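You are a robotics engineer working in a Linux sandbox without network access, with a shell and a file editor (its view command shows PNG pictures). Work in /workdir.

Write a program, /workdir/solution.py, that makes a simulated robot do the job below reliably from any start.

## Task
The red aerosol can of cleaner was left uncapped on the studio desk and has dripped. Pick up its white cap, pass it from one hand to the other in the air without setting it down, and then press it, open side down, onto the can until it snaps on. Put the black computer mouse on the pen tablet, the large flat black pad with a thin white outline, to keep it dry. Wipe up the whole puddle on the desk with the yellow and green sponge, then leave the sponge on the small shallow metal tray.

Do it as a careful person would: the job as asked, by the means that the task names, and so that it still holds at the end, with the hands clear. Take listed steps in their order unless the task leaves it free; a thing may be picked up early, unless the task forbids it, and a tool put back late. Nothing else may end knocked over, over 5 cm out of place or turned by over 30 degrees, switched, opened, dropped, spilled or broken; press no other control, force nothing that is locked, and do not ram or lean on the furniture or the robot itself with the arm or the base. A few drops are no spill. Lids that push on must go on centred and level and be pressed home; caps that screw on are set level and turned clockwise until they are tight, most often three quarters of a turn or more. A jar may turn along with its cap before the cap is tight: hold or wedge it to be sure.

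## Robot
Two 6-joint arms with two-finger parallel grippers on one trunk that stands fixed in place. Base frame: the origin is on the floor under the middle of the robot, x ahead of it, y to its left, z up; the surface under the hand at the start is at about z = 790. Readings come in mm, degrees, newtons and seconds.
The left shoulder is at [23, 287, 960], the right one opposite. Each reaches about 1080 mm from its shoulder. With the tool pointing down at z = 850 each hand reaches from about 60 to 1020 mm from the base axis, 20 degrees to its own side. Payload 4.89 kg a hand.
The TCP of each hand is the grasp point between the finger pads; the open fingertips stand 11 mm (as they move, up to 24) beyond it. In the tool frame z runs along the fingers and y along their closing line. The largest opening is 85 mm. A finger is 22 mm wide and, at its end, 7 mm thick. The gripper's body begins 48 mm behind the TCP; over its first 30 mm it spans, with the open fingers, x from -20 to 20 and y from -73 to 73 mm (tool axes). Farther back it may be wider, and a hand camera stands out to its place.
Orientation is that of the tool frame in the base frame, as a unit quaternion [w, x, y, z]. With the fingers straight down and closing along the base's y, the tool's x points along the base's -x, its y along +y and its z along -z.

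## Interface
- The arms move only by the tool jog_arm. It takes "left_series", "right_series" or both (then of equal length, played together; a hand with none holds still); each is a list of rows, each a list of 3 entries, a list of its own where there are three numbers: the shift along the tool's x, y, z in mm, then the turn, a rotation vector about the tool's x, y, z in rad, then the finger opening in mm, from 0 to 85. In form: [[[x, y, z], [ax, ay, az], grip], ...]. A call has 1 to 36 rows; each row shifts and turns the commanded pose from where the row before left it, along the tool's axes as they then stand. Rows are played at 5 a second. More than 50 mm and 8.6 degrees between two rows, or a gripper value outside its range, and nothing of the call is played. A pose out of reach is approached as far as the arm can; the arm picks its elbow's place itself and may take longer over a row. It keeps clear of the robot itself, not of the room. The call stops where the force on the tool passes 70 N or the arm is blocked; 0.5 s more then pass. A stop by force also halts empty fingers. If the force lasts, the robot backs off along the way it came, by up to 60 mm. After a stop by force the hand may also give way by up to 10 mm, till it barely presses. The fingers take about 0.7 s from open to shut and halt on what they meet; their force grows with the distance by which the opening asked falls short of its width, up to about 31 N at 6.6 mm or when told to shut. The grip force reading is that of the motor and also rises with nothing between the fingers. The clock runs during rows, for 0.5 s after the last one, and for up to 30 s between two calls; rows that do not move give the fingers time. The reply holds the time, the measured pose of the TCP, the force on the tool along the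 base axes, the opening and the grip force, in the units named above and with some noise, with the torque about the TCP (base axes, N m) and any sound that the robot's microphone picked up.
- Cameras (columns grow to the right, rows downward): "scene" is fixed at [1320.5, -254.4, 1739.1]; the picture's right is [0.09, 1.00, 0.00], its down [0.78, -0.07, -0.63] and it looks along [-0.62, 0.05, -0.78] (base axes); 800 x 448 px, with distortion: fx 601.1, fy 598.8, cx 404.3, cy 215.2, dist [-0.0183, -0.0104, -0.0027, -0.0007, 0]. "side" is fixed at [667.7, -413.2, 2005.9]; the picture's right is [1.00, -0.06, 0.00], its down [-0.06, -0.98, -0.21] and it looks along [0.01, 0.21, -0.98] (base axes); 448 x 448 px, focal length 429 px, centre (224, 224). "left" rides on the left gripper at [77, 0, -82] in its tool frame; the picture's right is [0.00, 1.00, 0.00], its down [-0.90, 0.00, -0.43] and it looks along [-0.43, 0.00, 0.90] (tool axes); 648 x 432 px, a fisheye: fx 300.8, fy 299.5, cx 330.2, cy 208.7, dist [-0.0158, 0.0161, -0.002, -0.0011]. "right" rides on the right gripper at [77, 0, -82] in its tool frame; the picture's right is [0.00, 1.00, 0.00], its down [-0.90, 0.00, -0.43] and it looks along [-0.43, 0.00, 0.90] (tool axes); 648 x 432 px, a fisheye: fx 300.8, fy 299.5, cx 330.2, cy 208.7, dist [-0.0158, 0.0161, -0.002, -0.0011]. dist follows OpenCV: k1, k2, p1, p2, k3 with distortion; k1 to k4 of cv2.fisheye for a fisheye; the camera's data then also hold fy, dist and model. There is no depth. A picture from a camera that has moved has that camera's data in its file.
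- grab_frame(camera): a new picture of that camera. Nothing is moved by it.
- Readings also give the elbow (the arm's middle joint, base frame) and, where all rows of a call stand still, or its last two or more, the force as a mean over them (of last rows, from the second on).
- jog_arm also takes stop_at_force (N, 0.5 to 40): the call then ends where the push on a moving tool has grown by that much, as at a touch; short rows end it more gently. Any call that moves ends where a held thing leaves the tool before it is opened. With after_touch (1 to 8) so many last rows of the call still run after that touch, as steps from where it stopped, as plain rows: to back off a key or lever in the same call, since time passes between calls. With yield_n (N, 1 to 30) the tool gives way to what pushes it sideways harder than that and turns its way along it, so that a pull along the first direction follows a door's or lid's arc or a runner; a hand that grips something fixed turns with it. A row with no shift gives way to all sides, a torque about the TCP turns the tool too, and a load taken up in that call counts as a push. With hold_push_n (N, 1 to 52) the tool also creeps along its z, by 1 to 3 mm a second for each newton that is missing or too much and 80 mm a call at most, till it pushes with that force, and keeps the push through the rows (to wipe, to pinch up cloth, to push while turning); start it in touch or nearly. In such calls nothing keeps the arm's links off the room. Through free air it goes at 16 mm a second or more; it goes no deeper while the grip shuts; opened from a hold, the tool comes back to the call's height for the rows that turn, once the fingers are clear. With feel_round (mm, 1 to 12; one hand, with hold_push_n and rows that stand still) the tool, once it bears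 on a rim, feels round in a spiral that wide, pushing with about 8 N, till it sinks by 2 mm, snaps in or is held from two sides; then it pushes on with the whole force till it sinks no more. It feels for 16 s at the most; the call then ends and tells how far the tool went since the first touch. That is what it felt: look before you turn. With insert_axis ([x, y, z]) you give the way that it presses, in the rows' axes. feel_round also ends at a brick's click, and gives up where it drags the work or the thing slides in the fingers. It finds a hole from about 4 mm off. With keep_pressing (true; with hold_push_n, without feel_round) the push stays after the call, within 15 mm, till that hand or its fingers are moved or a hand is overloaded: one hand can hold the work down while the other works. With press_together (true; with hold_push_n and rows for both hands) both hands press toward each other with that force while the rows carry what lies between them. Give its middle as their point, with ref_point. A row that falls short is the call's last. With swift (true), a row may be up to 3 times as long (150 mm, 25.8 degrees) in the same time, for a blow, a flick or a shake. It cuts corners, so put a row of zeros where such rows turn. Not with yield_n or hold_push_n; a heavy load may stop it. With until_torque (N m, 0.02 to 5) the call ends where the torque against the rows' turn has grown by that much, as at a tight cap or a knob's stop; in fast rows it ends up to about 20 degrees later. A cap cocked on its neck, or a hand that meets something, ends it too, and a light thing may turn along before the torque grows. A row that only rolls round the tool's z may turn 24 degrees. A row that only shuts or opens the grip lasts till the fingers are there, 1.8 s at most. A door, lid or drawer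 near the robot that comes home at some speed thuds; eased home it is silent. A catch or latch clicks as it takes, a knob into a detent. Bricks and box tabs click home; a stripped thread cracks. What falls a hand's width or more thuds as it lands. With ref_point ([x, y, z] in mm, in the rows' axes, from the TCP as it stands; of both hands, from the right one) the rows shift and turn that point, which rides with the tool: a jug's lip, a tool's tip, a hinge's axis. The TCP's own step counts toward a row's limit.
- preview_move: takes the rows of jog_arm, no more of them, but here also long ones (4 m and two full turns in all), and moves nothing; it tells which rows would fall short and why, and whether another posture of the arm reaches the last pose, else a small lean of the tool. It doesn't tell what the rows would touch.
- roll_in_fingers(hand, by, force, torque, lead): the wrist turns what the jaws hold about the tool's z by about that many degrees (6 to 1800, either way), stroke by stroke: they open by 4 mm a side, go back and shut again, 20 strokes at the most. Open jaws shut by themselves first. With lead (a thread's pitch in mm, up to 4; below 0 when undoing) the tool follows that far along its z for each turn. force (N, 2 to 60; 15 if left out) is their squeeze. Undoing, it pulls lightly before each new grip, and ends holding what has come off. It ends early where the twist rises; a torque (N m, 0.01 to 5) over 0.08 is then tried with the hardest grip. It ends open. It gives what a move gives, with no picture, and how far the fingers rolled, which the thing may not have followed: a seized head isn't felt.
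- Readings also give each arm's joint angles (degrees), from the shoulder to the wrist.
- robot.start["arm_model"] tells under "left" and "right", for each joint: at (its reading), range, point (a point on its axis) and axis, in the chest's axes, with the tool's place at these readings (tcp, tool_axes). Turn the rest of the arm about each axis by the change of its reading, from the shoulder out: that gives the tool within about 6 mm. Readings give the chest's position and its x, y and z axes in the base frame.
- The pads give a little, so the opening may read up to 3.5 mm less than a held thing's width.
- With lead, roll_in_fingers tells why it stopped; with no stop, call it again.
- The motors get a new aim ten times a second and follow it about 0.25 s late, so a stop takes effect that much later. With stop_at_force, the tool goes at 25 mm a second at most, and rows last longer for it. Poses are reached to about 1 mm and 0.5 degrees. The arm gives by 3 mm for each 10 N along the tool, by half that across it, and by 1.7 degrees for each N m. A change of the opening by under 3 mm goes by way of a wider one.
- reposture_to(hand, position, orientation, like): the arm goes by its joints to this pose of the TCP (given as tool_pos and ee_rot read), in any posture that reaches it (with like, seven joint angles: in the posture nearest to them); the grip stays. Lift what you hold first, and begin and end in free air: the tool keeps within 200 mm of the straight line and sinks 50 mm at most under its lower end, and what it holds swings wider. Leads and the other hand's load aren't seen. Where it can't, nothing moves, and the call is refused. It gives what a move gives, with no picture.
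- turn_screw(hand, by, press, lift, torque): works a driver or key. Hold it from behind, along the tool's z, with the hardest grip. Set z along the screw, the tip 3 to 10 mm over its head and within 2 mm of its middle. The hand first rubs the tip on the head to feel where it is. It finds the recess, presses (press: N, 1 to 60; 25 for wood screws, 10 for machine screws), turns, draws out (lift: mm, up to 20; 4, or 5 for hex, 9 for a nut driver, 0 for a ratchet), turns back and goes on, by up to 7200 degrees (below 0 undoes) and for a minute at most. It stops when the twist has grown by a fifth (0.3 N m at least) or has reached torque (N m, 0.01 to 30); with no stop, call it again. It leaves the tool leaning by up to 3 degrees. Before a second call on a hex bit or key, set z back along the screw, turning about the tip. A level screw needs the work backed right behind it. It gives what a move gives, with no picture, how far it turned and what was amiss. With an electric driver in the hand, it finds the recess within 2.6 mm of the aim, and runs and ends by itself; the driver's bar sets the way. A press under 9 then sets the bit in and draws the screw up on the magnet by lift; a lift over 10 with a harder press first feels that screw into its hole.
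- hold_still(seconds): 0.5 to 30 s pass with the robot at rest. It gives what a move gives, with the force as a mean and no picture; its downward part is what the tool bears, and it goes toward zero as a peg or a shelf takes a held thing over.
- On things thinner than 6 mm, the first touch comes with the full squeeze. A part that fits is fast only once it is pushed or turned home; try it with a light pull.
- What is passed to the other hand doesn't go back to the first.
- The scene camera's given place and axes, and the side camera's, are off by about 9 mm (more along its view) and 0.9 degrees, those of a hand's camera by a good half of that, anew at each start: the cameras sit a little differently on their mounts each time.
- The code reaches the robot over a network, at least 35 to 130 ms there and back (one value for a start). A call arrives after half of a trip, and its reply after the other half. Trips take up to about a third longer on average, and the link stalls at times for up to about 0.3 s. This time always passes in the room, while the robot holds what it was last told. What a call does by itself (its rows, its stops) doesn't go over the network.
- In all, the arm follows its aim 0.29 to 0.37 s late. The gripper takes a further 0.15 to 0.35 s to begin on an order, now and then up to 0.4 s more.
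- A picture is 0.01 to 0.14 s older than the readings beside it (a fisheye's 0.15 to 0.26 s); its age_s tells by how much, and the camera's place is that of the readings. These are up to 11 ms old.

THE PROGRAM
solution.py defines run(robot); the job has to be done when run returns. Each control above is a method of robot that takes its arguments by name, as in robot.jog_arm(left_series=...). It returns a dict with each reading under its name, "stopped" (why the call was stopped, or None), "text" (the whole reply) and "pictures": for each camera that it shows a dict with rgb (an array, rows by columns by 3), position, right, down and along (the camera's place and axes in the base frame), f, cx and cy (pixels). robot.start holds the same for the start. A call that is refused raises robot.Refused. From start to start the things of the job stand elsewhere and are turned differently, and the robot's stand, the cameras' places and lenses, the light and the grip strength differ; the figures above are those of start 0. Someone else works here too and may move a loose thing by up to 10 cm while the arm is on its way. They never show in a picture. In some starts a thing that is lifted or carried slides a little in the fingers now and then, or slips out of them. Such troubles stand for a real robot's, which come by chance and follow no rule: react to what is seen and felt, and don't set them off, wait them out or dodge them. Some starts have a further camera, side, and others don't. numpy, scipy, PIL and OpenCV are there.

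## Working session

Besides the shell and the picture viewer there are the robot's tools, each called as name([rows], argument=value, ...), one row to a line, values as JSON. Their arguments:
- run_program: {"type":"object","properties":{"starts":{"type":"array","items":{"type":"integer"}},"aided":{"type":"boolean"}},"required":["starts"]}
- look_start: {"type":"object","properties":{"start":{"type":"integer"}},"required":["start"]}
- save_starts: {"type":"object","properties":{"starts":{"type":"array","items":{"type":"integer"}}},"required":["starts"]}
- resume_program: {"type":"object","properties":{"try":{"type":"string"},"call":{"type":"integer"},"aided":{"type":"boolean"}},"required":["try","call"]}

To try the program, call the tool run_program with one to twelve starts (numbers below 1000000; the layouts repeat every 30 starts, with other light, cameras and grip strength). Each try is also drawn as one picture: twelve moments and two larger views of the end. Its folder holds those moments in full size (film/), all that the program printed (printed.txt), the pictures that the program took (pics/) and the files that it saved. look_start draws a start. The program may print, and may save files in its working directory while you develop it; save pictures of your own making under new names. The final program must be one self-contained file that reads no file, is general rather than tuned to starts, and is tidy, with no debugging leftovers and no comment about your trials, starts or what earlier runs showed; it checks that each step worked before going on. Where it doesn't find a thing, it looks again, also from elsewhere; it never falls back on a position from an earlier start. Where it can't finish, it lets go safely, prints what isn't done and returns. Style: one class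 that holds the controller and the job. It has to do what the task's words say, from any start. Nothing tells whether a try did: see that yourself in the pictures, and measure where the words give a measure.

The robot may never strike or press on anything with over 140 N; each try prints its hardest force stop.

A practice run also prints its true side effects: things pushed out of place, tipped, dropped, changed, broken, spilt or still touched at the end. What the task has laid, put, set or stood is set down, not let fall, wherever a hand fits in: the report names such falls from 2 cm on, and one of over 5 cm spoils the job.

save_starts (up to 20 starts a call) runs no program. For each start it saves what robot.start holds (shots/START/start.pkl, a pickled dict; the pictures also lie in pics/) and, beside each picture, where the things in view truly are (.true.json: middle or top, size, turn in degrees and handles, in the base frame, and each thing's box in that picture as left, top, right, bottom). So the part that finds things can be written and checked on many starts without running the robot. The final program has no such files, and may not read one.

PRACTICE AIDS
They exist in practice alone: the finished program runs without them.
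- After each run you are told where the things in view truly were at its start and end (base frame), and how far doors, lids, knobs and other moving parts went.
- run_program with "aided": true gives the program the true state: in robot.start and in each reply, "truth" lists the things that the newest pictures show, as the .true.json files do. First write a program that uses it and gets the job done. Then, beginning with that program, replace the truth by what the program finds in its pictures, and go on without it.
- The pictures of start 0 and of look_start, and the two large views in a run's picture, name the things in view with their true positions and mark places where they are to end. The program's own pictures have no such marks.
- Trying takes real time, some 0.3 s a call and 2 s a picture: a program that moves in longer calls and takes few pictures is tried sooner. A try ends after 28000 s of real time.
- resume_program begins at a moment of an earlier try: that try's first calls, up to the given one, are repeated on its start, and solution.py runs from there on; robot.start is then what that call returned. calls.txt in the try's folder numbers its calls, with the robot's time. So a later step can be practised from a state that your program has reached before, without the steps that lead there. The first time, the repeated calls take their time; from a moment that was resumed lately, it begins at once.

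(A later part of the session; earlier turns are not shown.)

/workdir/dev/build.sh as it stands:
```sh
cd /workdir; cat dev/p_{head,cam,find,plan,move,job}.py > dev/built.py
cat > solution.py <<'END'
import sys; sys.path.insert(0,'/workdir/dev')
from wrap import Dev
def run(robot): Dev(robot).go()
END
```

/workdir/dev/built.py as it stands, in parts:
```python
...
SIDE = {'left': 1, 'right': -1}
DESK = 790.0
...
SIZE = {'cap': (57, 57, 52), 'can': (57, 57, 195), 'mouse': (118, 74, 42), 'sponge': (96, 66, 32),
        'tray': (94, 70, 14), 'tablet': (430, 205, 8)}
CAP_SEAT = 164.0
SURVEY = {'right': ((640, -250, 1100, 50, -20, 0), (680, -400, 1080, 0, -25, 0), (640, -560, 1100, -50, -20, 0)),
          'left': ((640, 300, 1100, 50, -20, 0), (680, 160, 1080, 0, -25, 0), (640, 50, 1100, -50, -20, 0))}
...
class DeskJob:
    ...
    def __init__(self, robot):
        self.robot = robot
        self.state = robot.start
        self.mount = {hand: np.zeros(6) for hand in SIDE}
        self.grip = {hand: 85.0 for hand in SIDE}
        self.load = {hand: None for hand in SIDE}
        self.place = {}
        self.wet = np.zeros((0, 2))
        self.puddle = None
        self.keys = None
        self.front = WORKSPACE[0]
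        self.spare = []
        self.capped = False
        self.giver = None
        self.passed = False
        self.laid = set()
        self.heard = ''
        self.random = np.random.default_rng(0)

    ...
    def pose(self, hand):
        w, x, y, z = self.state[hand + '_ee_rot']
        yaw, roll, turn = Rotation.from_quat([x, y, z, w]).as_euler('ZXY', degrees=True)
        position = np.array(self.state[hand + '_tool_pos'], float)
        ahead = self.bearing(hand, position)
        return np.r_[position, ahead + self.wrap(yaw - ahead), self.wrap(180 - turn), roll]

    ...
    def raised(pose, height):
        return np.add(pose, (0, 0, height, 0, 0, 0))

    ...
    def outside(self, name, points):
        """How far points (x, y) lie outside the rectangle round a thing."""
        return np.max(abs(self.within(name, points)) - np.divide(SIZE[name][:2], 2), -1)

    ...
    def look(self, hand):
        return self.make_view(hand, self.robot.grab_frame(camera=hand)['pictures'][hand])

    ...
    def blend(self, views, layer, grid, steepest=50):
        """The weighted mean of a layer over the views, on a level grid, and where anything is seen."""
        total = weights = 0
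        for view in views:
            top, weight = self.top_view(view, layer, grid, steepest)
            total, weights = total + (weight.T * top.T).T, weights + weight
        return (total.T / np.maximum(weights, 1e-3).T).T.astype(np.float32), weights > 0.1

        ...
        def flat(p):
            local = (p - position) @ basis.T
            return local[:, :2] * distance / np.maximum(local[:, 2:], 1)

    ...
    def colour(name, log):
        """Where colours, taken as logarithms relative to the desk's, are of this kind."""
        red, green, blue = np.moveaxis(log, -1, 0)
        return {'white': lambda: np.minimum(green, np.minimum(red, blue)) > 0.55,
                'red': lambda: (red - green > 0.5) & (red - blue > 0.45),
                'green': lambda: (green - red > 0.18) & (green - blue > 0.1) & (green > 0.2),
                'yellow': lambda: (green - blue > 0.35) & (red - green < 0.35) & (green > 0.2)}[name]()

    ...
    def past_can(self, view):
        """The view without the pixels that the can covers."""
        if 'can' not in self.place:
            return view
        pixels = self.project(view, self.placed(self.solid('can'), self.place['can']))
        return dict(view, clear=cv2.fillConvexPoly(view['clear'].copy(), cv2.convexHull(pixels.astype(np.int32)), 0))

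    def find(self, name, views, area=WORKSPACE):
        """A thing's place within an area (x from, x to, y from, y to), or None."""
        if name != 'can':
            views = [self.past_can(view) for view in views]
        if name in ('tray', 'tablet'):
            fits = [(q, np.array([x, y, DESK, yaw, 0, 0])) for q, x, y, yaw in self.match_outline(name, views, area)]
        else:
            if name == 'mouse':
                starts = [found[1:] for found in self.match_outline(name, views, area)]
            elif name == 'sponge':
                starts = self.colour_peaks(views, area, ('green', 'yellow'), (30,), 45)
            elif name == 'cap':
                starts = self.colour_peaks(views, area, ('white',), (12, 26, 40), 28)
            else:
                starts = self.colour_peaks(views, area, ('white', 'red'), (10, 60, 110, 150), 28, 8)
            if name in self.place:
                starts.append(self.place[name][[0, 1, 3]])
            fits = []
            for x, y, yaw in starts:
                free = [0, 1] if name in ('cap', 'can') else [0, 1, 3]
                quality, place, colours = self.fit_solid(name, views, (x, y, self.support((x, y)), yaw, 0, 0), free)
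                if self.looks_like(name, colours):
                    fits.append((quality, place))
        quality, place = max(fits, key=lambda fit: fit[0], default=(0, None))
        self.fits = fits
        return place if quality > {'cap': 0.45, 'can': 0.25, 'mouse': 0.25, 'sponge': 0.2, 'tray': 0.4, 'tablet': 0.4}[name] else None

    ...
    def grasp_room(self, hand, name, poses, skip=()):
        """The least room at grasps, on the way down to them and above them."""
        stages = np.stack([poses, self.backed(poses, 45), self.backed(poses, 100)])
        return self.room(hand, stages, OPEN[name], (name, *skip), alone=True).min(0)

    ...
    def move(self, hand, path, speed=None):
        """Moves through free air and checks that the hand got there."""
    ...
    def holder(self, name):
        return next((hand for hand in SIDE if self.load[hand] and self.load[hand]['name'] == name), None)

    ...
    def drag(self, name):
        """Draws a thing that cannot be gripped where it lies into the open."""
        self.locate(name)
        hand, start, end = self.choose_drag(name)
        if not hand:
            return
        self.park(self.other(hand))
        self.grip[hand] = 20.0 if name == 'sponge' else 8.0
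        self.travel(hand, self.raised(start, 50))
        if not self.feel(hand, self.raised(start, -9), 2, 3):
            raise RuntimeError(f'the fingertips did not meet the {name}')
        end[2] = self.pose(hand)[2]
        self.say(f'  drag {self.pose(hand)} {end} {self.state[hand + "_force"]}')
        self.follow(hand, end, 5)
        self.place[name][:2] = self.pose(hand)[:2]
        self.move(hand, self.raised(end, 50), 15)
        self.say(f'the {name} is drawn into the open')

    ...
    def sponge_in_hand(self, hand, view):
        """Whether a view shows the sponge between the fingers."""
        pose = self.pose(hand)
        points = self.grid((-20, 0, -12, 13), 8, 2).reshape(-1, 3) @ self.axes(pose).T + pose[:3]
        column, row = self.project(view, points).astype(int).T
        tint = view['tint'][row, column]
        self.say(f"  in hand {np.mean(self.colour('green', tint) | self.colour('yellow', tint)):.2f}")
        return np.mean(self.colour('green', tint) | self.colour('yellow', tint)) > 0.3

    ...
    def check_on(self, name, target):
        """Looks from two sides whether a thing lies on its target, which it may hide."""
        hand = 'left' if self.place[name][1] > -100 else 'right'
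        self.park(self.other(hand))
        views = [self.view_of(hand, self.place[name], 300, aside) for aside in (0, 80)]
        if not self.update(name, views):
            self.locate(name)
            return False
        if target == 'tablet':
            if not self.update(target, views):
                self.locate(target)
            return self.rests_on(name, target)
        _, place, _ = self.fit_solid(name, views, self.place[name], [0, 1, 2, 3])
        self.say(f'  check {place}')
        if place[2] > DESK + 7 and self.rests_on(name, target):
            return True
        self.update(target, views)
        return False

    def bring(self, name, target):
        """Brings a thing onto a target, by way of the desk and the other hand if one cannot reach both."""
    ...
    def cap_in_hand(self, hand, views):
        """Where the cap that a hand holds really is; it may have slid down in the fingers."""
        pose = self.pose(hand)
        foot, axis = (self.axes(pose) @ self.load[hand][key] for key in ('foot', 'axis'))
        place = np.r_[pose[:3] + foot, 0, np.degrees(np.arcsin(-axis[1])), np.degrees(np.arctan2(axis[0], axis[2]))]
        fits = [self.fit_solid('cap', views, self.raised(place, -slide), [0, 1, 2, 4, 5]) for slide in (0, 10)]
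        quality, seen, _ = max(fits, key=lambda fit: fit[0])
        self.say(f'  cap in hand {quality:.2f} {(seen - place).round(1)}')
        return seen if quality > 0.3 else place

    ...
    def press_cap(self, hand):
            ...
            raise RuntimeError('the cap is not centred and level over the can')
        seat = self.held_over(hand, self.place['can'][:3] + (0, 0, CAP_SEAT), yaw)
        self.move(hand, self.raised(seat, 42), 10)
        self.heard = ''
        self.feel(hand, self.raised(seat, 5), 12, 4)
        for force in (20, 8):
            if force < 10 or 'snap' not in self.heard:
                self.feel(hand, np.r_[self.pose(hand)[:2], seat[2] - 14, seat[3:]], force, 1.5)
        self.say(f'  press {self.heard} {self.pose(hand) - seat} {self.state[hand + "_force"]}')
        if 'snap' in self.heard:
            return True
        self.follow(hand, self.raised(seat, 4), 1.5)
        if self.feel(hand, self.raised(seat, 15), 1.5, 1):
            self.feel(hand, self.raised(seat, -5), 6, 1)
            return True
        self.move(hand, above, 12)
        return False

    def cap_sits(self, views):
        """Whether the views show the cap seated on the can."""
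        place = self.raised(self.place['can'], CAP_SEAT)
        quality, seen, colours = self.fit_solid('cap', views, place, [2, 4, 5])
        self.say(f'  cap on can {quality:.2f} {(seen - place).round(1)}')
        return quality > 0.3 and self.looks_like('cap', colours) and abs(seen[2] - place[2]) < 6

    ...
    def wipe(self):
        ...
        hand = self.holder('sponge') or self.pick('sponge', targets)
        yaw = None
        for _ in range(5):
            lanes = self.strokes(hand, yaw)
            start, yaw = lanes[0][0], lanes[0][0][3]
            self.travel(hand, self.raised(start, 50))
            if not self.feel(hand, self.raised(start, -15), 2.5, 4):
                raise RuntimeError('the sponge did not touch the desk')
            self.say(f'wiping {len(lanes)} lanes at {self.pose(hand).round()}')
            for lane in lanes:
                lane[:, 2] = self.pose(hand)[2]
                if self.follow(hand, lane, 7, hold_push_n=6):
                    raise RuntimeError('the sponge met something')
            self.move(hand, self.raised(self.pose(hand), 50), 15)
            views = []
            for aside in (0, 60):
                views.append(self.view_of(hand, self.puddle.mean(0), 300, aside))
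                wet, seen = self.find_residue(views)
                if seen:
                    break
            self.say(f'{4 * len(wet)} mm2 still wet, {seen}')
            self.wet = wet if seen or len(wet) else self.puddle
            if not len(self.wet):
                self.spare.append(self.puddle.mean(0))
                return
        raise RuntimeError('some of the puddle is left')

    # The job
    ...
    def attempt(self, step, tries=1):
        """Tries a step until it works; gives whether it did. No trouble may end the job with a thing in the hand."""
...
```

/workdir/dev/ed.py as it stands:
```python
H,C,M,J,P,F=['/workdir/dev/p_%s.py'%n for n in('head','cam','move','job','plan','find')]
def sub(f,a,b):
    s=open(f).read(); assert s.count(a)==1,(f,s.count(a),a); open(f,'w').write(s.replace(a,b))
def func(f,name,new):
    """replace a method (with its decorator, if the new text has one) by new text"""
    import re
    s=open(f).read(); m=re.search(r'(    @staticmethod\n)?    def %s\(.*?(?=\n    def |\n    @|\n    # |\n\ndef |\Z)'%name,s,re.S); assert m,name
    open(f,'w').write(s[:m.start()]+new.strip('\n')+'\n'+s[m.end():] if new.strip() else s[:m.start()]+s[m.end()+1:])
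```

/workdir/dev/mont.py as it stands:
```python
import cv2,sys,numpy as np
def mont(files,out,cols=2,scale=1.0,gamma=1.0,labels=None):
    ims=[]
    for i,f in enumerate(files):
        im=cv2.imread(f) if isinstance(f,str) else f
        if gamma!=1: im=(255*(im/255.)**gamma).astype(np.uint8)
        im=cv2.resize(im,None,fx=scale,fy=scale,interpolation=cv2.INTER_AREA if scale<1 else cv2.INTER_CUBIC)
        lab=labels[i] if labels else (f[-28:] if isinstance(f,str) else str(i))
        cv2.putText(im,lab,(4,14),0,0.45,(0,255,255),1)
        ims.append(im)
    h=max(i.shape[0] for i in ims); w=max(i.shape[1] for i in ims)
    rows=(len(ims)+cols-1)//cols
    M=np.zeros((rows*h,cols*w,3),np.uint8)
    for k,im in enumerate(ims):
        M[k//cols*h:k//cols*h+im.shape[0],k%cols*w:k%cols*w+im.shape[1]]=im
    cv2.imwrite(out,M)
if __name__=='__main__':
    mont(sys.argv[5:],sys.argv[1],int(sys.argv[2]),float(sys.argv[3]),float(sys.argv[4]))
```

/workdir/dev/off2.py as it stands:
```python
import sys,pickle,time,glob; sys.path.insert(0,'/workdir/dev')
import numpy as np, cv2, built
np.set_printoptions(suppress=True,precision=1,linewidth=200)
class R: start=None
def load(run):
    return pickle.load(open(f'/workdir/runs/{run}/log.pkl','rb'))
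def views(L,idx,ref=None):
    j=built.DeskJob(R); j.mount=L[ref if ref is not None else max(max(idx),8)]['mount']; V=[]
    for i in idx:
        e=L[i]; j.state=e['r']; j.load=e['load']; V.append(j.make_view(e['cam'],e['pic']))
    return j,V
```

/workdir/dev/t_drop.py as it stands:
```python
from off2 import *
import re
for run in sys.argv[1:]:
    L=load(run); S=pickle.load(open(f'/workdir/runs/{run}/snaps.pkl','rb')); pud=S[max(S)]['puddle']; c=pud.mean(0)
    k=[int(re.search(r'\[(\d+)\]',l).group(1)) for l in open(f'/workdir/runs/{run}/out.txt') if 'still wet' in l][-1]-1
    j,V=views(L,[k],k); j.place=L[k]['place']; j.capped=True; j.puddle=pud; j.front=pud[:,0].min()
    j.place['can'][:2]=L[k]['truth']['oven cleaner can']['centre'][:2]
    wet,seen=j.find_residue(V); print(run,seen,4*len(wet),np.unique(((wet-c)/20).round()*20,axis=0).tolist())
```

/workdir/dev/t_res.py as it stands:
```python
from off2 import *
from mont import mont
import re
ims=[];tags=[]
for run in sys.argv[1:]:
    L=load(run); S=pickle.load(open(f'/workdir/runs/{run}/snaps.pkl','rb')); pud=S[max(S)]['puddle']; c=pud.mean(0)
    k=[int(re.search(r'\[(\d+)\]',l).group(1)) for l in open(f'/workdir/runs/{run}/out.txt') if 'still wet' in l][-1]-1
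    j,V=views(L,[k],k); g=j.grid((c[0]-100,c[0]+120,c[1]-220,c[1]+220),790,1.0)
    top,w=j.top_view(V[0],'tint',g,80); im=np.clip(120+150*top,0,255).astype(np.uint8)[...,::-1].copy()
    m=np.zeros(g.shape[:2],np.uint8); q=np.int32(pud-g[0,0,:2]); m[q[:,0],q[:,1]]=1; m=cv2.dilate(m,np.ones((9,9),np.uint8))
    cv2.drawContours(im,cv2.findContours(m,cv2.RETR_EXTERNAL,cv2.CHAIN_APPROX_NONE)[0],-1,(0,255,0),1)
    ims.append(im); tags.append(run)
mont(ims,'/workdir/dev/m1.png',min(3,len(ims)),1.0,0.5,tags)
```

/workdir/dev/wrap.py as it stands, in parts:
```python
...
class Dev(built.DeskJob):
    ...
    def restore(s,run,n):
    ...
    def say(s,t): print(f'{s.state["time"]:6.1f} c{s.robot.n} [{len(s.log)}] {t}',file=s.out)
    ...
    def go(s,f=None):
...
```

View /workdir/dev/m1.png

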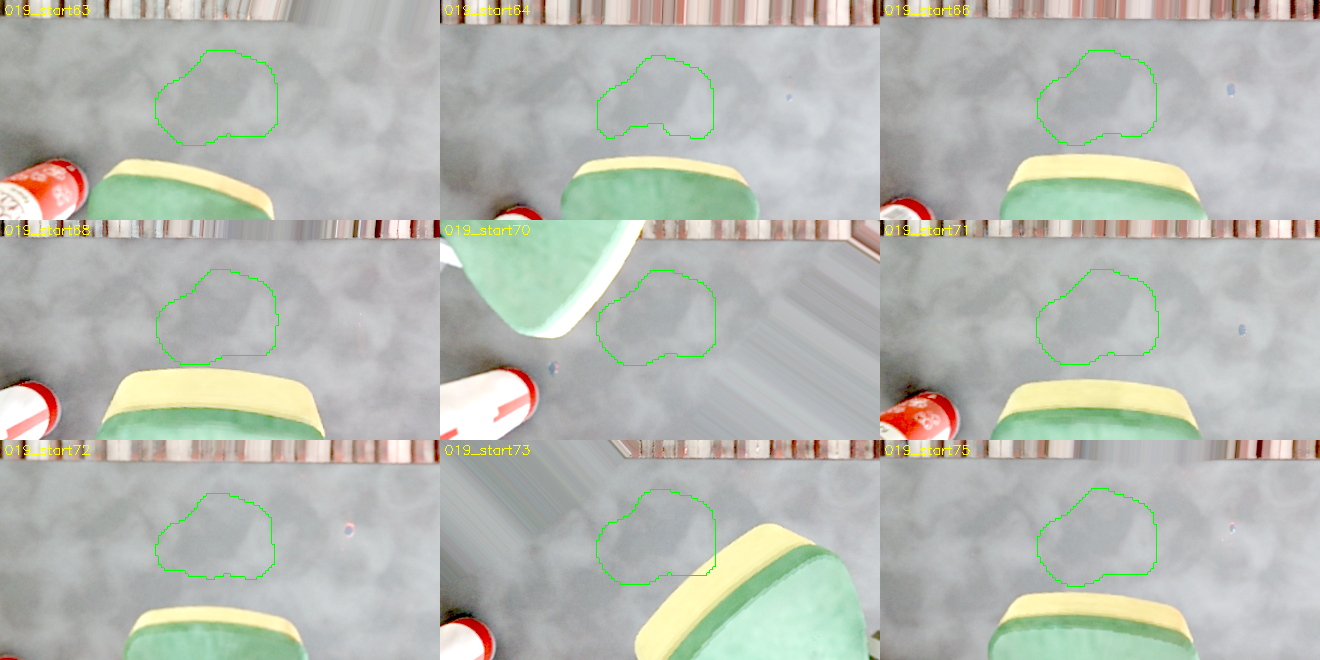

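```bash
cd /workdir/dev; cat > t_drop2.py <<'E'
from off2 import *
import re
from scipy import ndimage, spatial
for run in sys.argv[1:]:
    try:
        L=load(run); S=pickle.load(open(f'/workdir/runs/{run}/snaps.pkl','rb')); pud=S[max(S)]['puddle']; c=pud.mean(0)
        k=[int(re.search(r'\[(\d+)\]',l).group(1)) for l in open(f'/workdir/runs/{run}/out.txt') if 'still wet' in l][-1]-1
    except Exception as e: print(run,'skip'); continue
    j,V=views(L,[k],k); j.place=L[k]['place']; j.capped=True; j.puddle=pud; j.front=pud[:,0].min()
    j.place['can'][:2]=L[k]['truth']['oven cleaner can']['centre'][:2]
    step=2.0; low,high=pud.min(0)-130,pud.max(0)+130
    grid=j.grid((low[0],high[0],low[1],high[1]),790,step)
    tint,seen=j.blend([j.past_can(v) for v in V],'tint',grid,55)
    tint=cv2.GaussianBlur(tint,(0,0),0.7)
    distance=spatial.cKDTree(pud).query(grid[...,:2])[0]
    bare=ndimage.binary_erosion(seen,iterations=4)&(distance<105)&(grid[...,0]>j.front-25)
    for name in j.place: bare&=j.outside(name,grid)>18
    con=tint-ndimage.median_filter(tint,(15,15,1))
    out=[]
    for nm,f in (('blue',con[...,2]-con[...,0]),('red',con[...,0]-con[...,2]),('norm',np.linalg.norm(con,axis=2)),('chroma',np.ptp(con,axis=2))):
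        g=ndimage.minimum_filter(f,2)*bare
        i=np.unravel_index(g.argmax(),g.shape); p=grid[i][:2]-c; a=g[i]
        g[np.linalg.norm(grid-grid[i],axis=2)<20]=0
        out.append(f'{nm} {a:.2f}@{p[0]:.0f},{p[1]:.0f} ({g.max():.2f})')
    print(run,' | '.join(out))
E
python3 t_drop2.py $(ls ../runs | grep -E '^(015|019|020)')
```

```text
015_start30 blue 0.03@-56,-43 (0.02) | red 0.03@16,-85 (0.02) | norm 0.17@84,-139 (0.15) | chroma 0.03@62,-123 (0.03)
015_start31 blue 0.17@5,143 (0.04) | red 0.04@-65,85 (0.04) | norm 0.29@5,143 (0.15) | chroma 0.17@5,143 (0.04)
015_start32 blue 0.02@33,-143 (0.02) | red 0.03@-3,-131 (0.03) | norm 0.15@-19,45 (0.14) | chroma 0.03@-3,-131 (0.03)
015_start33 blue 0.04@-28,29 (0.03) | red 0.03@-52,11 (0.03) | norm 0.16@26,159 (0.15) | chroma 0.04@-28,29 (0.03)
015_start35 blue 0.07@-3,-159 (0.06) | red 0.03@-53,151 (0.02) | norm 0.16@-5,-63 (0.15) | chroma 0.07@-3,-159 (0.06)
015_start36 blue 0.03@-34,-53 (0.03) | red 0.03@-52,147 (0.03) | norm 0.14@44,55 (0.13) | chroma 0.04@-12,-131 (0.03)
015_start46 blue 0.04@-62,-100 (0.03) | red 0.03@78,-140 (0.03) | norm 0.18@80,-142 (0.17) | chroma 0.04@-62,-100 (0.04)
015_start50 blue 0.04@33,-70 (0.04) | red 0.03@-57,-130 (0.02) | norm 0.15@-19,40 (0.15) | chroma 0.04@33,-70 (0.04)
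015_start55 blue 0.03@-26,139 (0.02) | red 0.02@8,-121 (0.02) | norm 0.16@-32,-37 (0.16) | chroma 0.03@-26,139 (0.03)
015_start59 blue 0.18@-0,133 (0.14) | red 0.05@34,135 (0.05) | norm 0.31@22,135 (0.28) | chroma 0.18@-0,133 (0.14)
019_start63 blue 0.04@-70,13 (0.03) | red 0.03@-28,-111 (0.03) | norm 0.16@26,157 (0.14) | chroma 0.04@-70,13 (0.03)
019_start64 blue 0.12@-3,129 (0.04) | red 0.07@-13,131 (0.02) | norm 0.16@-3,129 (0.16) | chroma 0.12@-3,129 (0.04)
019_start66 blue 0.24@-9,131 (0.04) | red 0.08@-21,131 (0.05) | norm 0.31@-9,131 (0.16) | chroma 0.24@-9,131 (0.04)
019_start68 blue 0.03@-57,-43 (0.03) | red 0.06@25,143 (0.05) | norm 0.16@-25,131 (0.15) | chroma 0.06@25,143 (0.05)
019_start70 blue 0.05@54,-106 (0.03) | red 0.08@48,-102 (0.06) | norm 0.19@16,-80 (0.19) | chroma 0.10@48,-102 (0.06)
019_start71 blue 0.21@12,142 (0.03) | red 0.05@22,144 (0.05) | norm 0.37@10,142 (0.16) | chroma 0.21@12,142 (0.03)
019_start72 blue 0.10@-9,128 (0.04) | red 0.35@-15,132 (0.06) | norm 0.37@-15,132 (0.14) | chroma 0.36@-15,130 (0.06)
019_start73 blue 0.03@-70,11 (0.03) | red 0.07@-66,85 (0.03) | norm 0.18@10,-125 (0.16) | chroma 0.07@-66,85 (0.04)
019_start75 blue 0.09@-9,134 (0.04) | red 0.14@-17,134 (0.06) | norm 0.16@13,-122 (0.15) | chroma 0.18@-15,134 (0.06)
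019_start78 blue 0.03@-69,14 (0.03) | red 0.03@41,140 (0.02) | norm 0.17@-31,100 (0.15) | chroma 0.04@-69,12 (0.03)
020_start71 blue 0.10@46,50 (0.06) | red 0.60@52,18 (0.54) | norm 0.76@50,-12 (0.75) | chroma 0.60@52,18 (0.54)
```

```bash
cd /workdir/dev; cat ../runs/020_start71/out.txt | tail -20; cat ../solution.py; python3 t_res.py 020_start71 015_start59 015_start35
```

```text
 333.5 c112 [0]   left [610.2 -26.4 835.2  -0.3  10.2   0. ] F[-0.4, -0.1, 1.5] stopped in row 17 (left hand): the force on the tool changed 
 333.5 c112 [0] wiping 3 lanes at [610. -26. 835.  -0.  10.   0.]
 375.9 c122 [1] 0 mm2 still wet, True
 375.9 c122 [1] real 232 {'left': array([ 0.1, -5.8, -2. , -0.1,  0.5,  0. ]), 'right': array([ 0.8, -6.9, -3.2, -0.4, -0.2, -0.2])}
import sys; sys.path.insert(0,'/workdir/dev')
from wrap import Dev
def run(robot):
    name,n=open('/workdir/dev/which').read().split()
    s=Dev(robot).restore(name,int(n))
    def f():
        h=s.holder('sponge')
        s.move(h,s.raised(s.pose(h),45),12)
        s.attempt(s.wipe)
    s.go(f)
```

View /workdir/dev/m1.png

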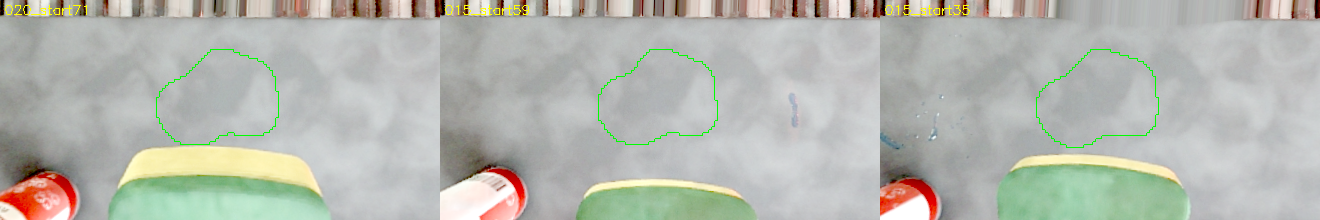

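```bash
cd /workdir; cat > dev/e1.py <<'E'
from ed import *
func(F,'find_residue','''
    def find_residue(self, views, reach):
        """What is left of the puddle, with drops within reach of it, and whether all of its place was seen."""
        step = 2.0
        low, high = self.puddle.min(0) - 130, self.puddle.max(0) + 130
        grid = self.grid((low[0], high[0], low[1], high[1]), DESK, step)
        tint, seen = self.blend([self.past_can(view) for view in views], 'tint', grid, 55)
        tint = cv2.GaussianBlur(tint, (0, 0), 0.7)
        distance = spatial.cKDTree(self.puddle).query(grid[..., :2])[0]
        dark = seen & (abs(tint[..., 1] - np.median(tint[seen & (distance < 30), 1])) < 0.4)
        blue = tint[..., 2] - tint[..., 0]
        patches = dark & (distance < 30) & (blue - np.median(blue[dark & (distance > 8) & (distance < 30)]) > 0.12)
        bare = ndimage.binary_erosion(seen & ndimage.binary_closing(dark, iterations=3), iterations=5)
        bare &= (distance < reach) & (grid[..., 0] > self.front - 25)
        for name in self.place:
            bare &= self.outside(name, grid) > 18
        drops = bare & (np.ptp(tint - ndimage.median_filter(tint, (15, 15, 1)), axis=2) > 0.095)
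        wet = ndimage.binary_opening(patches | drops, np.ones((2, 2)))
        return grid[wet][:, :2], seen[distance < 6].mean() > 0.98
''')
sub(J,"wet, seen = self.find_residue(views)","wet, seen = self.find_residue(views, 105 if self.wipes < 4 else 0)")
sub(J,"""            self.move(hand, self.raised(self.pose(hand), 50), 15)
            views = []
""","""            self.move(hand, self.raised(self.pose(hand), 50), 15)
            self.wipes += 1
            views = []
""")
sub(H,"        self.laid = set()\n","        self.laid = set()\n        self.wipes = 0\n")
E
python3 dev/e1.py; bash dev/build.sh; cd dev; sed -i 's/j.find_residue(V)/j.find_residue(V,105)/' t_drop.py; python3 t_drop.py $(ls ../runs | grep -E '^(015|019|020)')
```

```text
015_start30 True 0 []
015_start31 True 64 [[0.0, 140.0]]
015_start32 True 0 []
015_start33 True 0 []
015_start35 True 0 []
015_start36 True 0 []
015_start46 True 0 []
015_start50 True 0 []
015_start55 True 0 []
015_start59 True 128 [[-0.0, 120.0], [-0.0, 140.0], [20.0, 140.0]]
019_start63 True 0 []
019_start64 True 24 [[-0.0, 120.0]]
019_start66 True 80 [[-20.0, 120.0], [-20.0, 140.0], [-0.0, 120.0], [-0.0, 140.0]]
019_start68 True 0 []
019_start70 True 24 [[40.0, -100.0]]
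019_start71 True 64 [[0.0, 140.0], [20.0, 140.0]]
019_start72 True 136 [[-20.0, 120.0], [-20.0, 140.0], [-0.0, 120.0]]
019_start73 False 0 []
019_start75 True 36 [[-20.0, 120.0], [-20.0, 140.0]]
019_start78 True 0 []
020_start71 True 0 []
```

```bash
cd /workdir; grep -n "still wet" runs/019_start7[02]/out.txt; cat > solution.py <<'E'
import sys; sys.path.insert(0,'/workdir/dev')
from wrap import Dev
def run(robot):
    name,n=open('/workdir/dev/which').read().split()
    s=Dev(robot).restore(name,int(n))
    def f():
        h=s.holder('sponge')
        s.wet,seen=s.find_residue([s.look(h)],105); s.wipes=1
        s.say(f'{len(s.wet)} {seen} {s.wet.mean(0)}')
        s.attempt(s.wipe)
        s.attempt(lambda: s.bring('sponge','tray'))
    s.go(f)
E
```

```text
runs/019_start70/out.txt:58: 353.4 c123 [41] 0 mm2 still wet, True
runs/019_start72/out.txt:59: 316.4 c111 [36] 0 mm2 still wet, True
```

```bash
cd /workdir; echo "019_start70 123" > dev/which
```

```text
(no output)
```

resume_program(try="019_start70", call=123, aided=true)

```text
start 70: the program ran to its end; ended at 395 s after 17 calls; force stops 0; side effects: none; picture: runs/021_start70/film.png
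truly, at the start (base frame, mm): lid middle [530.0, -80.0, 816.0], turned -90.0 degrees; oven cleaner can middle [617.0, -72.0, 887.0], turned 6.0 degrees; computer mouse middle [472.0, 273.0, 811.0], turned 87.0 degrees; pen tablet middle [690.0, -390.0, 794.0], turned -87.0 degrees; bench sponge middle [662.0, 21.0, 806.0]; parts tray middle [504.0, -225.0, 797.0], turned -5.0 degrees; workstation g five key middle [827.0, 130.0, 854.0], turned to -0.0 degrees (shut 0.0, open 3.0); workstation a five key middle [827.0, 105.0, 854.0], turned to -0.0 degrees (shut 0.0, open 3.0); workstation f five key middle [828.0, 155.0, 854.0], turned to -0.0 degrees (shut 0.0, open 3.0); workstation b five key middle [828.0, 80.0, 854.0], turned to -0.0 degrees (shut 0.0, open 3.0); workstation e five key middle [829.0, 174.0, 854.0], turned to -0.0 degrees (shut 0.0, open 3.0); workstation c six key middle [829.0, 61.0, 854.0], turned to -0.0 degrees (shut 0.0, open 3.0); workstation d five key middle [829.0, 200.0, 854.0], turned to -0.0 degrees (shut 0.0, open 3.0); workstation d six key middle [829.0, 36.0, 854.0], turned to -0.0 degrees (shut 0.0, open 3.0); workstation c five key middle [829.0, 226.0, 854.0], turned to -0.0 degrees (shut 0.0, open 3.0); stage piano d sharp five key middle [427.0, 146.0, 736.0], turned to -0.0 degrees (shut 0.0, open 3.0)
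truly, at the end (base frame, mm): lid middle [614.0, -71.0, 980.0], turned -136.0 degrees; oven cleaner can middle [614.0, -71.0, 887.0], turned 6.0 degrees; computer mouse middle [699.0, -388.0, 819.0], turned 92.0 degrees; pen tablet middle [690.0, -390.0, 794.0], turned -87.0 degrees; bench sponge middle [504.0, -225.0, 820.0]; parts tray middle [504.0, -225.0, 797.0], turned -5.0 degrees; stage piano d sharp seven key middle [427.0, -184.0, 736.0], turned to -0.0 degrees (shut 0.0, open 3.0); stage piano c sharp seven key middle [427.0, -156.0, 736.0], turned to -0.0 degrees (shut 0.0, open 3.0); stage piano f sharp seven key middle [427.0, -227.0, 736.0], turned to -0.0 degrees (shut 0.0, open 3.0); stage piano a sharp six key middle [427.0, -114.0, 736.0], turned to -0.0 degrees (shut 0.0, open 3.0); stage piano g sharp seven key middle [427.0, -253.0, 736.0], turned to -0.0 degrees (shut 0.0, open 3.0); stage piano g sharp six key middle [427.0, -88.0, 736.0], turned to -0.0 degrees (shut 0.0, open 3.0); stage piano a sharp seven key middle [427.0, -279.0, 736.0], turned to -0.0 degrees (shut 0.0, open 3.0); stage piano d seven key middle [392.0, -170.0, 728.0], turned to -0.0 degrees (shut 0.0, open 3.0); stage piano f sharp six key middle [427.0, -61.0, 736.0], turned to -0.0 degrees (shut 0.0, open 3.0); stage piano e seven key middle [391.0, -196.0, 728.0], turned to -0.0 degrees (shut 0.0, open 3.0)
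truly, parts that move: workstation g five key turns from 0 (shut) to 3 (open) degrees: -0 at the start, -0 to -0 on the way, -0 at the end; workstation a five key turns from 0 (shut) to 3 (open) degrees: -0 at the start, -0 to -0 on the way, -0 at the end; workstation f five key turns from 0 (shut) to 3 (open) degrees: -0 at the start, -0 to -0 on the way, -0 at the end; workstation b five key turns from 0 (shut) to 3 (open) degrees: -0 at the start, -0 to -0 on the way, -0 at the end; workstation e five key turns from 0 (shut) to 3 (open) degrees: -0 at the start, -0 to -0 on the way, -0 at the end; workstation c six key turns from 0 (shut) to 3 (open) degrees: -0 at the start, -0 to -0 on the way, -0 at the end; workstation d five key turns from 0 (shut) to 3 (open) degrees: -0 at the start, -0 to -0 on the way, -0 at the end; workstation d six key turns from 0 (shut) to 3 (open) degrees: -0 at the start, -0 to -0 on the way, -0 at the end
solution.py:9: RuntimeWarning: Mean of empty slice.
  s.say(f'{len(s.wet)} {seen} {s.wet.mean(0)}')
  ret = um.true_divide(
```

```bash
cd /workdir; cat runs/021_start70/out.txt | head; echo "019_start72 111" > dev/which
```

```text
 352.6 c124 [1] 0 True [nan nan]
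 352.6 c124 [1] zero-size array to reduction operation minimum which has no identity
 358.6 c126 [2]   find tray [ 503.9 -225.2  790.   175.1    0.     0. ] 0.79@503,-225 0.35@533,-227 0.30@414,-110
 370.4 c128 [2]   left [ 504.1 -225.6  844.4   -4.9   -0.1   -0.2] F[-0.7, -0.6, 2.3] stopped in row 20 (left hand): the force on the tool changed 
 377.5 c132 [2] the sponge is set down at [ 504. -226.]
 380.6 c134 [3]   in hand 0.00
 380.6 c134 [3]   find sponge [ 503.  -224.6  804.    -4.7    0.     0. ] 0.81@502,-224 0.81@502,-224 0.80@502,-224
 395.3 c140 [5]   find sponge [ 502.6 -223.7  804.    -4.9    0.     0. ] 0.85@502,-223 0.85@502,-223 0.85@502,-223
 395.3 c140 [5]   check [ 502.5 -223.7  800.7   -4.8    0.     0. ]
 395.3 c140 [5] real 123 {'left': array([ 3.6,  1.1, -3.4,  0. , -0.6, -0.1]), 'right': array([-0.5, -1.2, -4.7,  0.6, -0.4, -0.4])}
```

resume_program(try="019_start72", call=111, aided=true)

```text
start 72: the program ran to its end; ended at 392 s after 24 calls; force stops 0; side effects: none; picture: runs/022_start72/film.png
truly, at the start (base frame, mm): lid middle [580.0, -80.0, 816.0], turned -90.0 degrees; oven cleaner can middle [732.0, -131.0, 887.0], turned 146.0 degrees; computer mouse middle [554.0, 248.0, 811.0], turned 31.0 degrees; pen tablet middle [654.0, -595.0, 794.0], turned -78.0 degrees; bench sponge middle [707.0, 86.0, 806.0]; parts tray middle [547.0, -278.0, 797.0], turned -95.0 degrees; stage piano d sharp five key middle [477.0, 146.0, 736.0], turned to -0.0 degrees (shut 0.0, open 3.0); stage piano c sharp five key middle [477.0, 174.0, 736.0], turned to -0.0 degrees (shut 0.0, open 3.0); stage piano f sharp five key middle [477.0, 104.0, 736.0], turned to -0.0 degrees (shut 0.0, open 3.0); stage piano a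 sharp four key middle [477.0, 216.0, 736.0], turned to -0.0 degrees (shut 0.0, open 3.0); stage piano g sharp five key middle [477.0, 78.0, 736.0], turned to -0.0 degrees (shut 0.0, open 3.0); stage piano g sharp four key middle [477.0, 243.0, 736.0], turned to -0.0 degrees (shut 0.0, open 3.0); stage piano a sharp five key middle [477.0, 51.0, 736.0], turned to -0.0 degrees (shut 0.0, open 3.0); stage piano d five key middle [442.0, 160.0, 728.0], turned to -0.0 degrees (shut 0.0, open 3.0); stage piano e five key middle [441.0, 134.0, 728.0], turned to -0.0 degrees (shut 0.0, open 3.0); stage piano f five key middle [440.0, 115.0, 728.0], turned to -0.0 degrees (shut 0.0, open 3.0)
truly, at the end (base frame, mm): lid middle [731.0, -131.0, 980.0], turned -100.0 degrees; oven cleaner can middle [731.0, -131.0, 887.0], turned 145.0 degrees; computer mouse middle [665.0, -592.0, 819.0], turned 0.0 degrees; pen tablet middle [654.0, -595.0, 794.0], turned -78.0 degrees; bench sponge middle [546.0, -276.0, 820.0]; parts tray middle [547.0, -278.0, 797.0], turned -95.0 degrees; stage piano f sharp seven key middle [477.0, -226.0, 736.0], turned to -0.0 degrees (shut 0.0, open 3.0); stage piano g sharp seven key middle [477.0, -253.0, 736.0], turned to -0.0 degrees (shut 0.0, open 3.0); stage piano d sharp seven key middle [477.0, -184.0, 736.0], turned to -0.0 degrees (shut 0.0, open 3.0); stage piano a sharp seven key middle [477.0, -279.0, 736.0], turned to -0.0 degrees (shut 0.0, open 3.0); stage piano c sharp seven key middle [477.0, -156.0, 736.0], turned to -0.0 degrees (shut 0.0, open 3.0); stage piano f seven key middle [440.0, -215.0, 728.0], turned to -0.0 degrees (shut 0.0, open 3.0); stage piano e seven key middle [441.0, -196.0, 728.0], turned to -0.0 degrees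 (shut 0.0, open 3.0); stage piano a sharp six key middle [477.0, -114.0, 736.0], turned to -0.0 degrees (shut 0.0, open 3.0); stage piano g seven key middle [439.0, -240.0, 728.0], turned to -0.0 degrees (shut 0.0, open 3.0); stage piano a seven key middle [439.0, -265.0, 728.0], turned to -0.0 degrees (shut 0.0, open 3.0)
truly, parts that move: stage piano d sharp five key turns from 0 (shut) to 3 (open) degrees: -0 at the start, -0 to -0 on the way, -0 at the end; stage piano c sharp five key turns from 0 (shut) to 3 (open) degrees: -0 at the start, -0 to -0 on the way, -0 at the end; stage piano f sharp five key turns from 0 (shut) to 3 (open) degrees: -0 at the start, -0 to -0 on the way, -0 at the end; stage piano a sharp four key turns from 0 (shut) to 3 (open) degrees: -0 at the start, -0 to -0 on the way, -0 at the end; stage piano g sharp five key turns from 0 (shut) to 3 (open) degrees: -0 at the start, -0 to -0 on the way, -0 at the end; stage piano g sharp four key turns from 0 (shut) to 3 (open) degrees: -0 at the start, -0 to -0 on the way, -0 at the end; stage piano a sharp five key turns from 0 (shut) to 3 (open) degrees: -0 at the start, -0 to -0 on the way, -0 at the end; stage piano d five key turns from 0 (shut) to 3 (open) degrees: -0 at the start, -0 to -0 on the way, -0 at the end
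```

```bash
cd /workdir; cat runs/022_start72/out.txt; cd dev; python3 t_res.py 022_start72
```

```text
 314.1 c112 [1] 22 True [576.8 206.3]
 324.6 c114 [1]   left [577.6 155.8 829.9   0.1  -0.1   0.2] F[0.0, -0.2, 0.9] stopped in row 18 (left hand): the force on the tool changed 
 324.6 c114 [1] wiping 2 lanes at [578. 156. 830.   0.  -0.   0.]
 342.5 c120 [2] 0 mm2 still wet, True
 356.4 c122 [3]   find tray [ 547.  -277.3  790.    85.3    0.     0. ] 0.79@546,-277 0.31@544,-302 0.29@460,-146
 367.2 c124 [3]   left [ 546.2 -278.   840.8   85.2    0.1   -0.1] F[-0.4, -0.1, 0.7] stopped in row 22 (left hand): the force on the tool changed 
 374.9 c128 [3] the sponge is set down at [ 546. -278.]
 378.1 c130 [4]   in hand 0.00
 378.1 c130 [4]   find sponge [ 546.2 -277.5  804.   -94.9    0.     0. ] 0.83@546,-277 0.81@546,-277 0.81@546,-277
 392.1 c135 [6]   find sponge [ 546.  -276.1  804.    85.4    0.     0. ] 0.87@546,-276 0.87@546,-276 0.86@546,-276
 392.1 c135 [6]   check [ 546.  -276.1  801.8   85.3    0.     0. ]
 392.1 c135 [6] real 217 {'left': array([  1. ,  -0.9, -10.1,  -0.2,   0.4,  -0.5]), 'right': array([-0.5, -4.3, -0.5, -0.3, -0.5, -0. ])}
```

View /workdir/dev/m1.png

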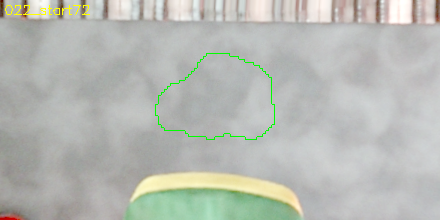

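```bash
cd /workdir; cp dev/built.py dev/built_debug_v1.py; cat > dev/e1.py <<'E'
from ed import *
sub(F,"        self.fits = fits\n        return place if quality > {'cap': 0.45, 'can': 0.25, 'mouse': 0.25, 'sponge': 0.2, 'tray': 0.4, 'tablet': 0.4}[name] else None","        return place if quality > LEAST_FIT[name] else None")
sub(H,"CAP_SEAT = 164.0\n","LEAST_FIT = {'cap': 0.45, 'can': 0.25, 'mouse': 0.25, 'sponge': 0.2, 'tray': 0.4, 'tablet': 0.4}\nCAP_SEAT = 164.0\n")
sub(J,"""        self.say(f'  drag {self.pose(hand)} {end} {self.state[hand + "_force"]}')\n""","")
sub(J,"""        self.say(f"  in hand {np.mean(self.colour('green', tint) | self.colour('yellow', tint)):.2f}")\n""","")
sub(J,"""        self.say(f'  check {place}')\n""","")
sub(J,"""        self.say(f'  cap in hand {quality:.2f} {(seen - place).round(1)}')\n""","")
sub(J,"""        self.say(f'  press {self.heard} {self.pose(hand) - seat} {self.state[hand + "_force"]}')\n""","")
sub(J,"""        self.say(f'  cap on can {quality:.2f} {(seen - place).round(1)}')\n""","")
sub(J,"""            self.say(f'wiping {len(lanes)} lanes at {self.pose(hand).round()}')\n""","")
sub(J,"""            self.say(f'{4 * len(wet)} mm2 still wet, {seen}')\n""","")
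sub(J,"""                self.spare.append(self.puddle.mean(0))
                return
""","""                self.spare.append(self.puddle.mean(0))
                return
            self.say(f'the desk is not yet seen to be dry at {self.wet.mean(0).round()}')
""")
sub(J,"""        if 'snap' in self.heard:
            return True
""","""        if 'snap' in self.heard:
            self.say('the cap has snapped on')
            return True
""")
E
python3 dev/e1.py; bash dev/build.sh; awk 'length>120{print FILENAME":"FNR": "length": "$0}' dev/p_*.py; python3 -m pyflakes dev/built.py 2>&1 | head; grep -n "self.say" dev/built.py
```

```text
dev/p_cam.py:111: 121:             return np.r_[scale * np.sign(errors) * np.sqrt(np.log1p(errors ** 2)), x / np.tile([4, 4, 8, .5, .5, .5], 2)]
dev/p_find.py:99: 121:         return dict(cells=lambda p: ((flat(p) - low) / step).astype(np.float32), clear=clear, image=image - view['desk'],
dev/p_job.py:125: 121:             if np.linalg.norm(self.place[name][:2] - expected[:2]) > tolerance or self.grasp_room(hand, name, grasp) < 1:
dev/p_job.py:312: 121:         poses = np.stack([0 * turn, 0 * turn, 0 * turn, yaw - 90 * SIDE[hand] + turn, pitch, 0 * turn], -1).astype(float)
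dev/p_plan.py:41: 123:                 boxes.append((x, y, yaw, length / 2, width / 2, corner, z + height + 21 * (name == 'can' and self.capped)))
dev/p_plan.py:138: 123:             extra += np.maximum(self.front - paths[..., 0], 0) / 4 + np.clip(50 - wet.query(paths[..., :2])[0], 0, 50) / 20
python3.13: No module named pyflakes
971:                self.say(f'the {name} is at {place[:2].round()}')
1013:            self.say(f'the {name} is now at {place[:2].round()}')
1060:        self.say(f'the {name} is drawn into the open')
1113:            self.say(f'the {name} has shifted in the fingers or touched something')
1124:            self.say(f'the {name} was not felt to touch down')
1129:        self.say(f'the {name} is set down at {pose[:2].round()}')
1139:            self.say('the sponge clings to a finger')
1255:        self.say(f'the cap is passed from the {giver} hand to the {taker}')
1316:            self.say('the cap has snapped on')
1391:            self.say(f'the desk is not yet seen to be dry at {self.wet.mean(0).round()}')
1414:                self.say(str(trouble))
1435:                self.say(f'done: {label}')
```

```bash
cd /workdir; cat > dev/e1.py <<'E'
from ed import *
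sub(C,"""            return np.r_[scale * np.sign(errors) * np.sqrt(np.log1p(errors ** 2)), x / np.tile([4, 4, 8, .5, .5, .5], 2)]
""","""            expected = np.tile([4, 4, 8, 0.5, 0.5, 0.5], 2)
            return np.r_[scale * np.sign(errors) * np.sqrt(np.log1p(errors ** 2)), x / expected]
""")
sub(F,"""        return dict(cells=lambda p: ((flat(p) - low) / step).astype(np.float32), clear=clear, image=image - view['desk'],
                    fields=[ndimage.gaussian_filter(field, blur / step) for blur in (2.5, 0.6)])
""","""        return dict(cells=lambda p: ((flat(p) - low) / step).astype(np.float32), image=image - view['desk'],
                    clear=clear, fields=[ndimage.gaussian_filter(field, blur / step) for blur in (2.5, 0.6)])
""")
sub(J,"""            if np.linalg.norm(self.place[name][:2] - expected[:2]) > tolerance or self.grasp_room(hand, name, grasp) < 1:
""","""            shift = np.linalg.norm(self.place[name][:2] - expected[:2])
            if shift > tolerance or self.grasp_room(hand, name, grasp) < 1:
""")
sub(J,"""        poses = np.stack([0 * turn, 0 * turn, 0 * turn, yaw - 90 * SIDE[hand] + turn, pitch, 0 * turn], -1).astype(float)
""","""        poses = np.stack(np.broadcast_arrays(*top, yaw - 90 * SIDE[hand] + turn, pitch, 0), -1)
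""")
sub(P,"""                boxes.append((x, y, yaw, length / 2, width / 2, corner, z + height + 21 * (name == 'can' and self.capped)))
""","""                top = z + (CAP_SEAT + SIZE['cap'][2] if name == 'can' and self.capped else height)
                boxes.append((x, y, yaw, length / 2, width / 2, corner, top))
""")
sub(P,"""            extra += np.maximum(self.front - paths[..., 0], 0) / 4 + np.clip(50 - wet.query(paths[..., :2])[0], 0, 50) / 20
""","""            extra += np.maximum(self.front - paths[..., 0], 0) / 4
            extra += np.clip(50 - wet.query(paths[..., :2])[0], 0, 50) / 20
""")
E
python3 dev/e1.py; bash dev/build.sh; cat > dev/final.sh <<'E'
cd /workdir; cat dev/p_{head,cam,find,plan,move,job}.py > dev/built.py; cp dev/built.py solution.py; python3 -c "import ast;ast.parse(open('solution.py').read())"; md5sum solution.py
E
bash dev/final.sh; awk 'length>120' solution.py; python3 - <<'E'
import re
s=open('/workdir/solution.py').read()
for n in re.findall(r'def (\w+)',s)+re.findall(r'^([A-Z_]+) =',s,re.M):
    if len(re.findall(r'\b%s\b'%n,s))<2: print('unused',n)
E
```

```text
adaf293ade238a40e681590e84d64377  solution.py
unused __init__
```

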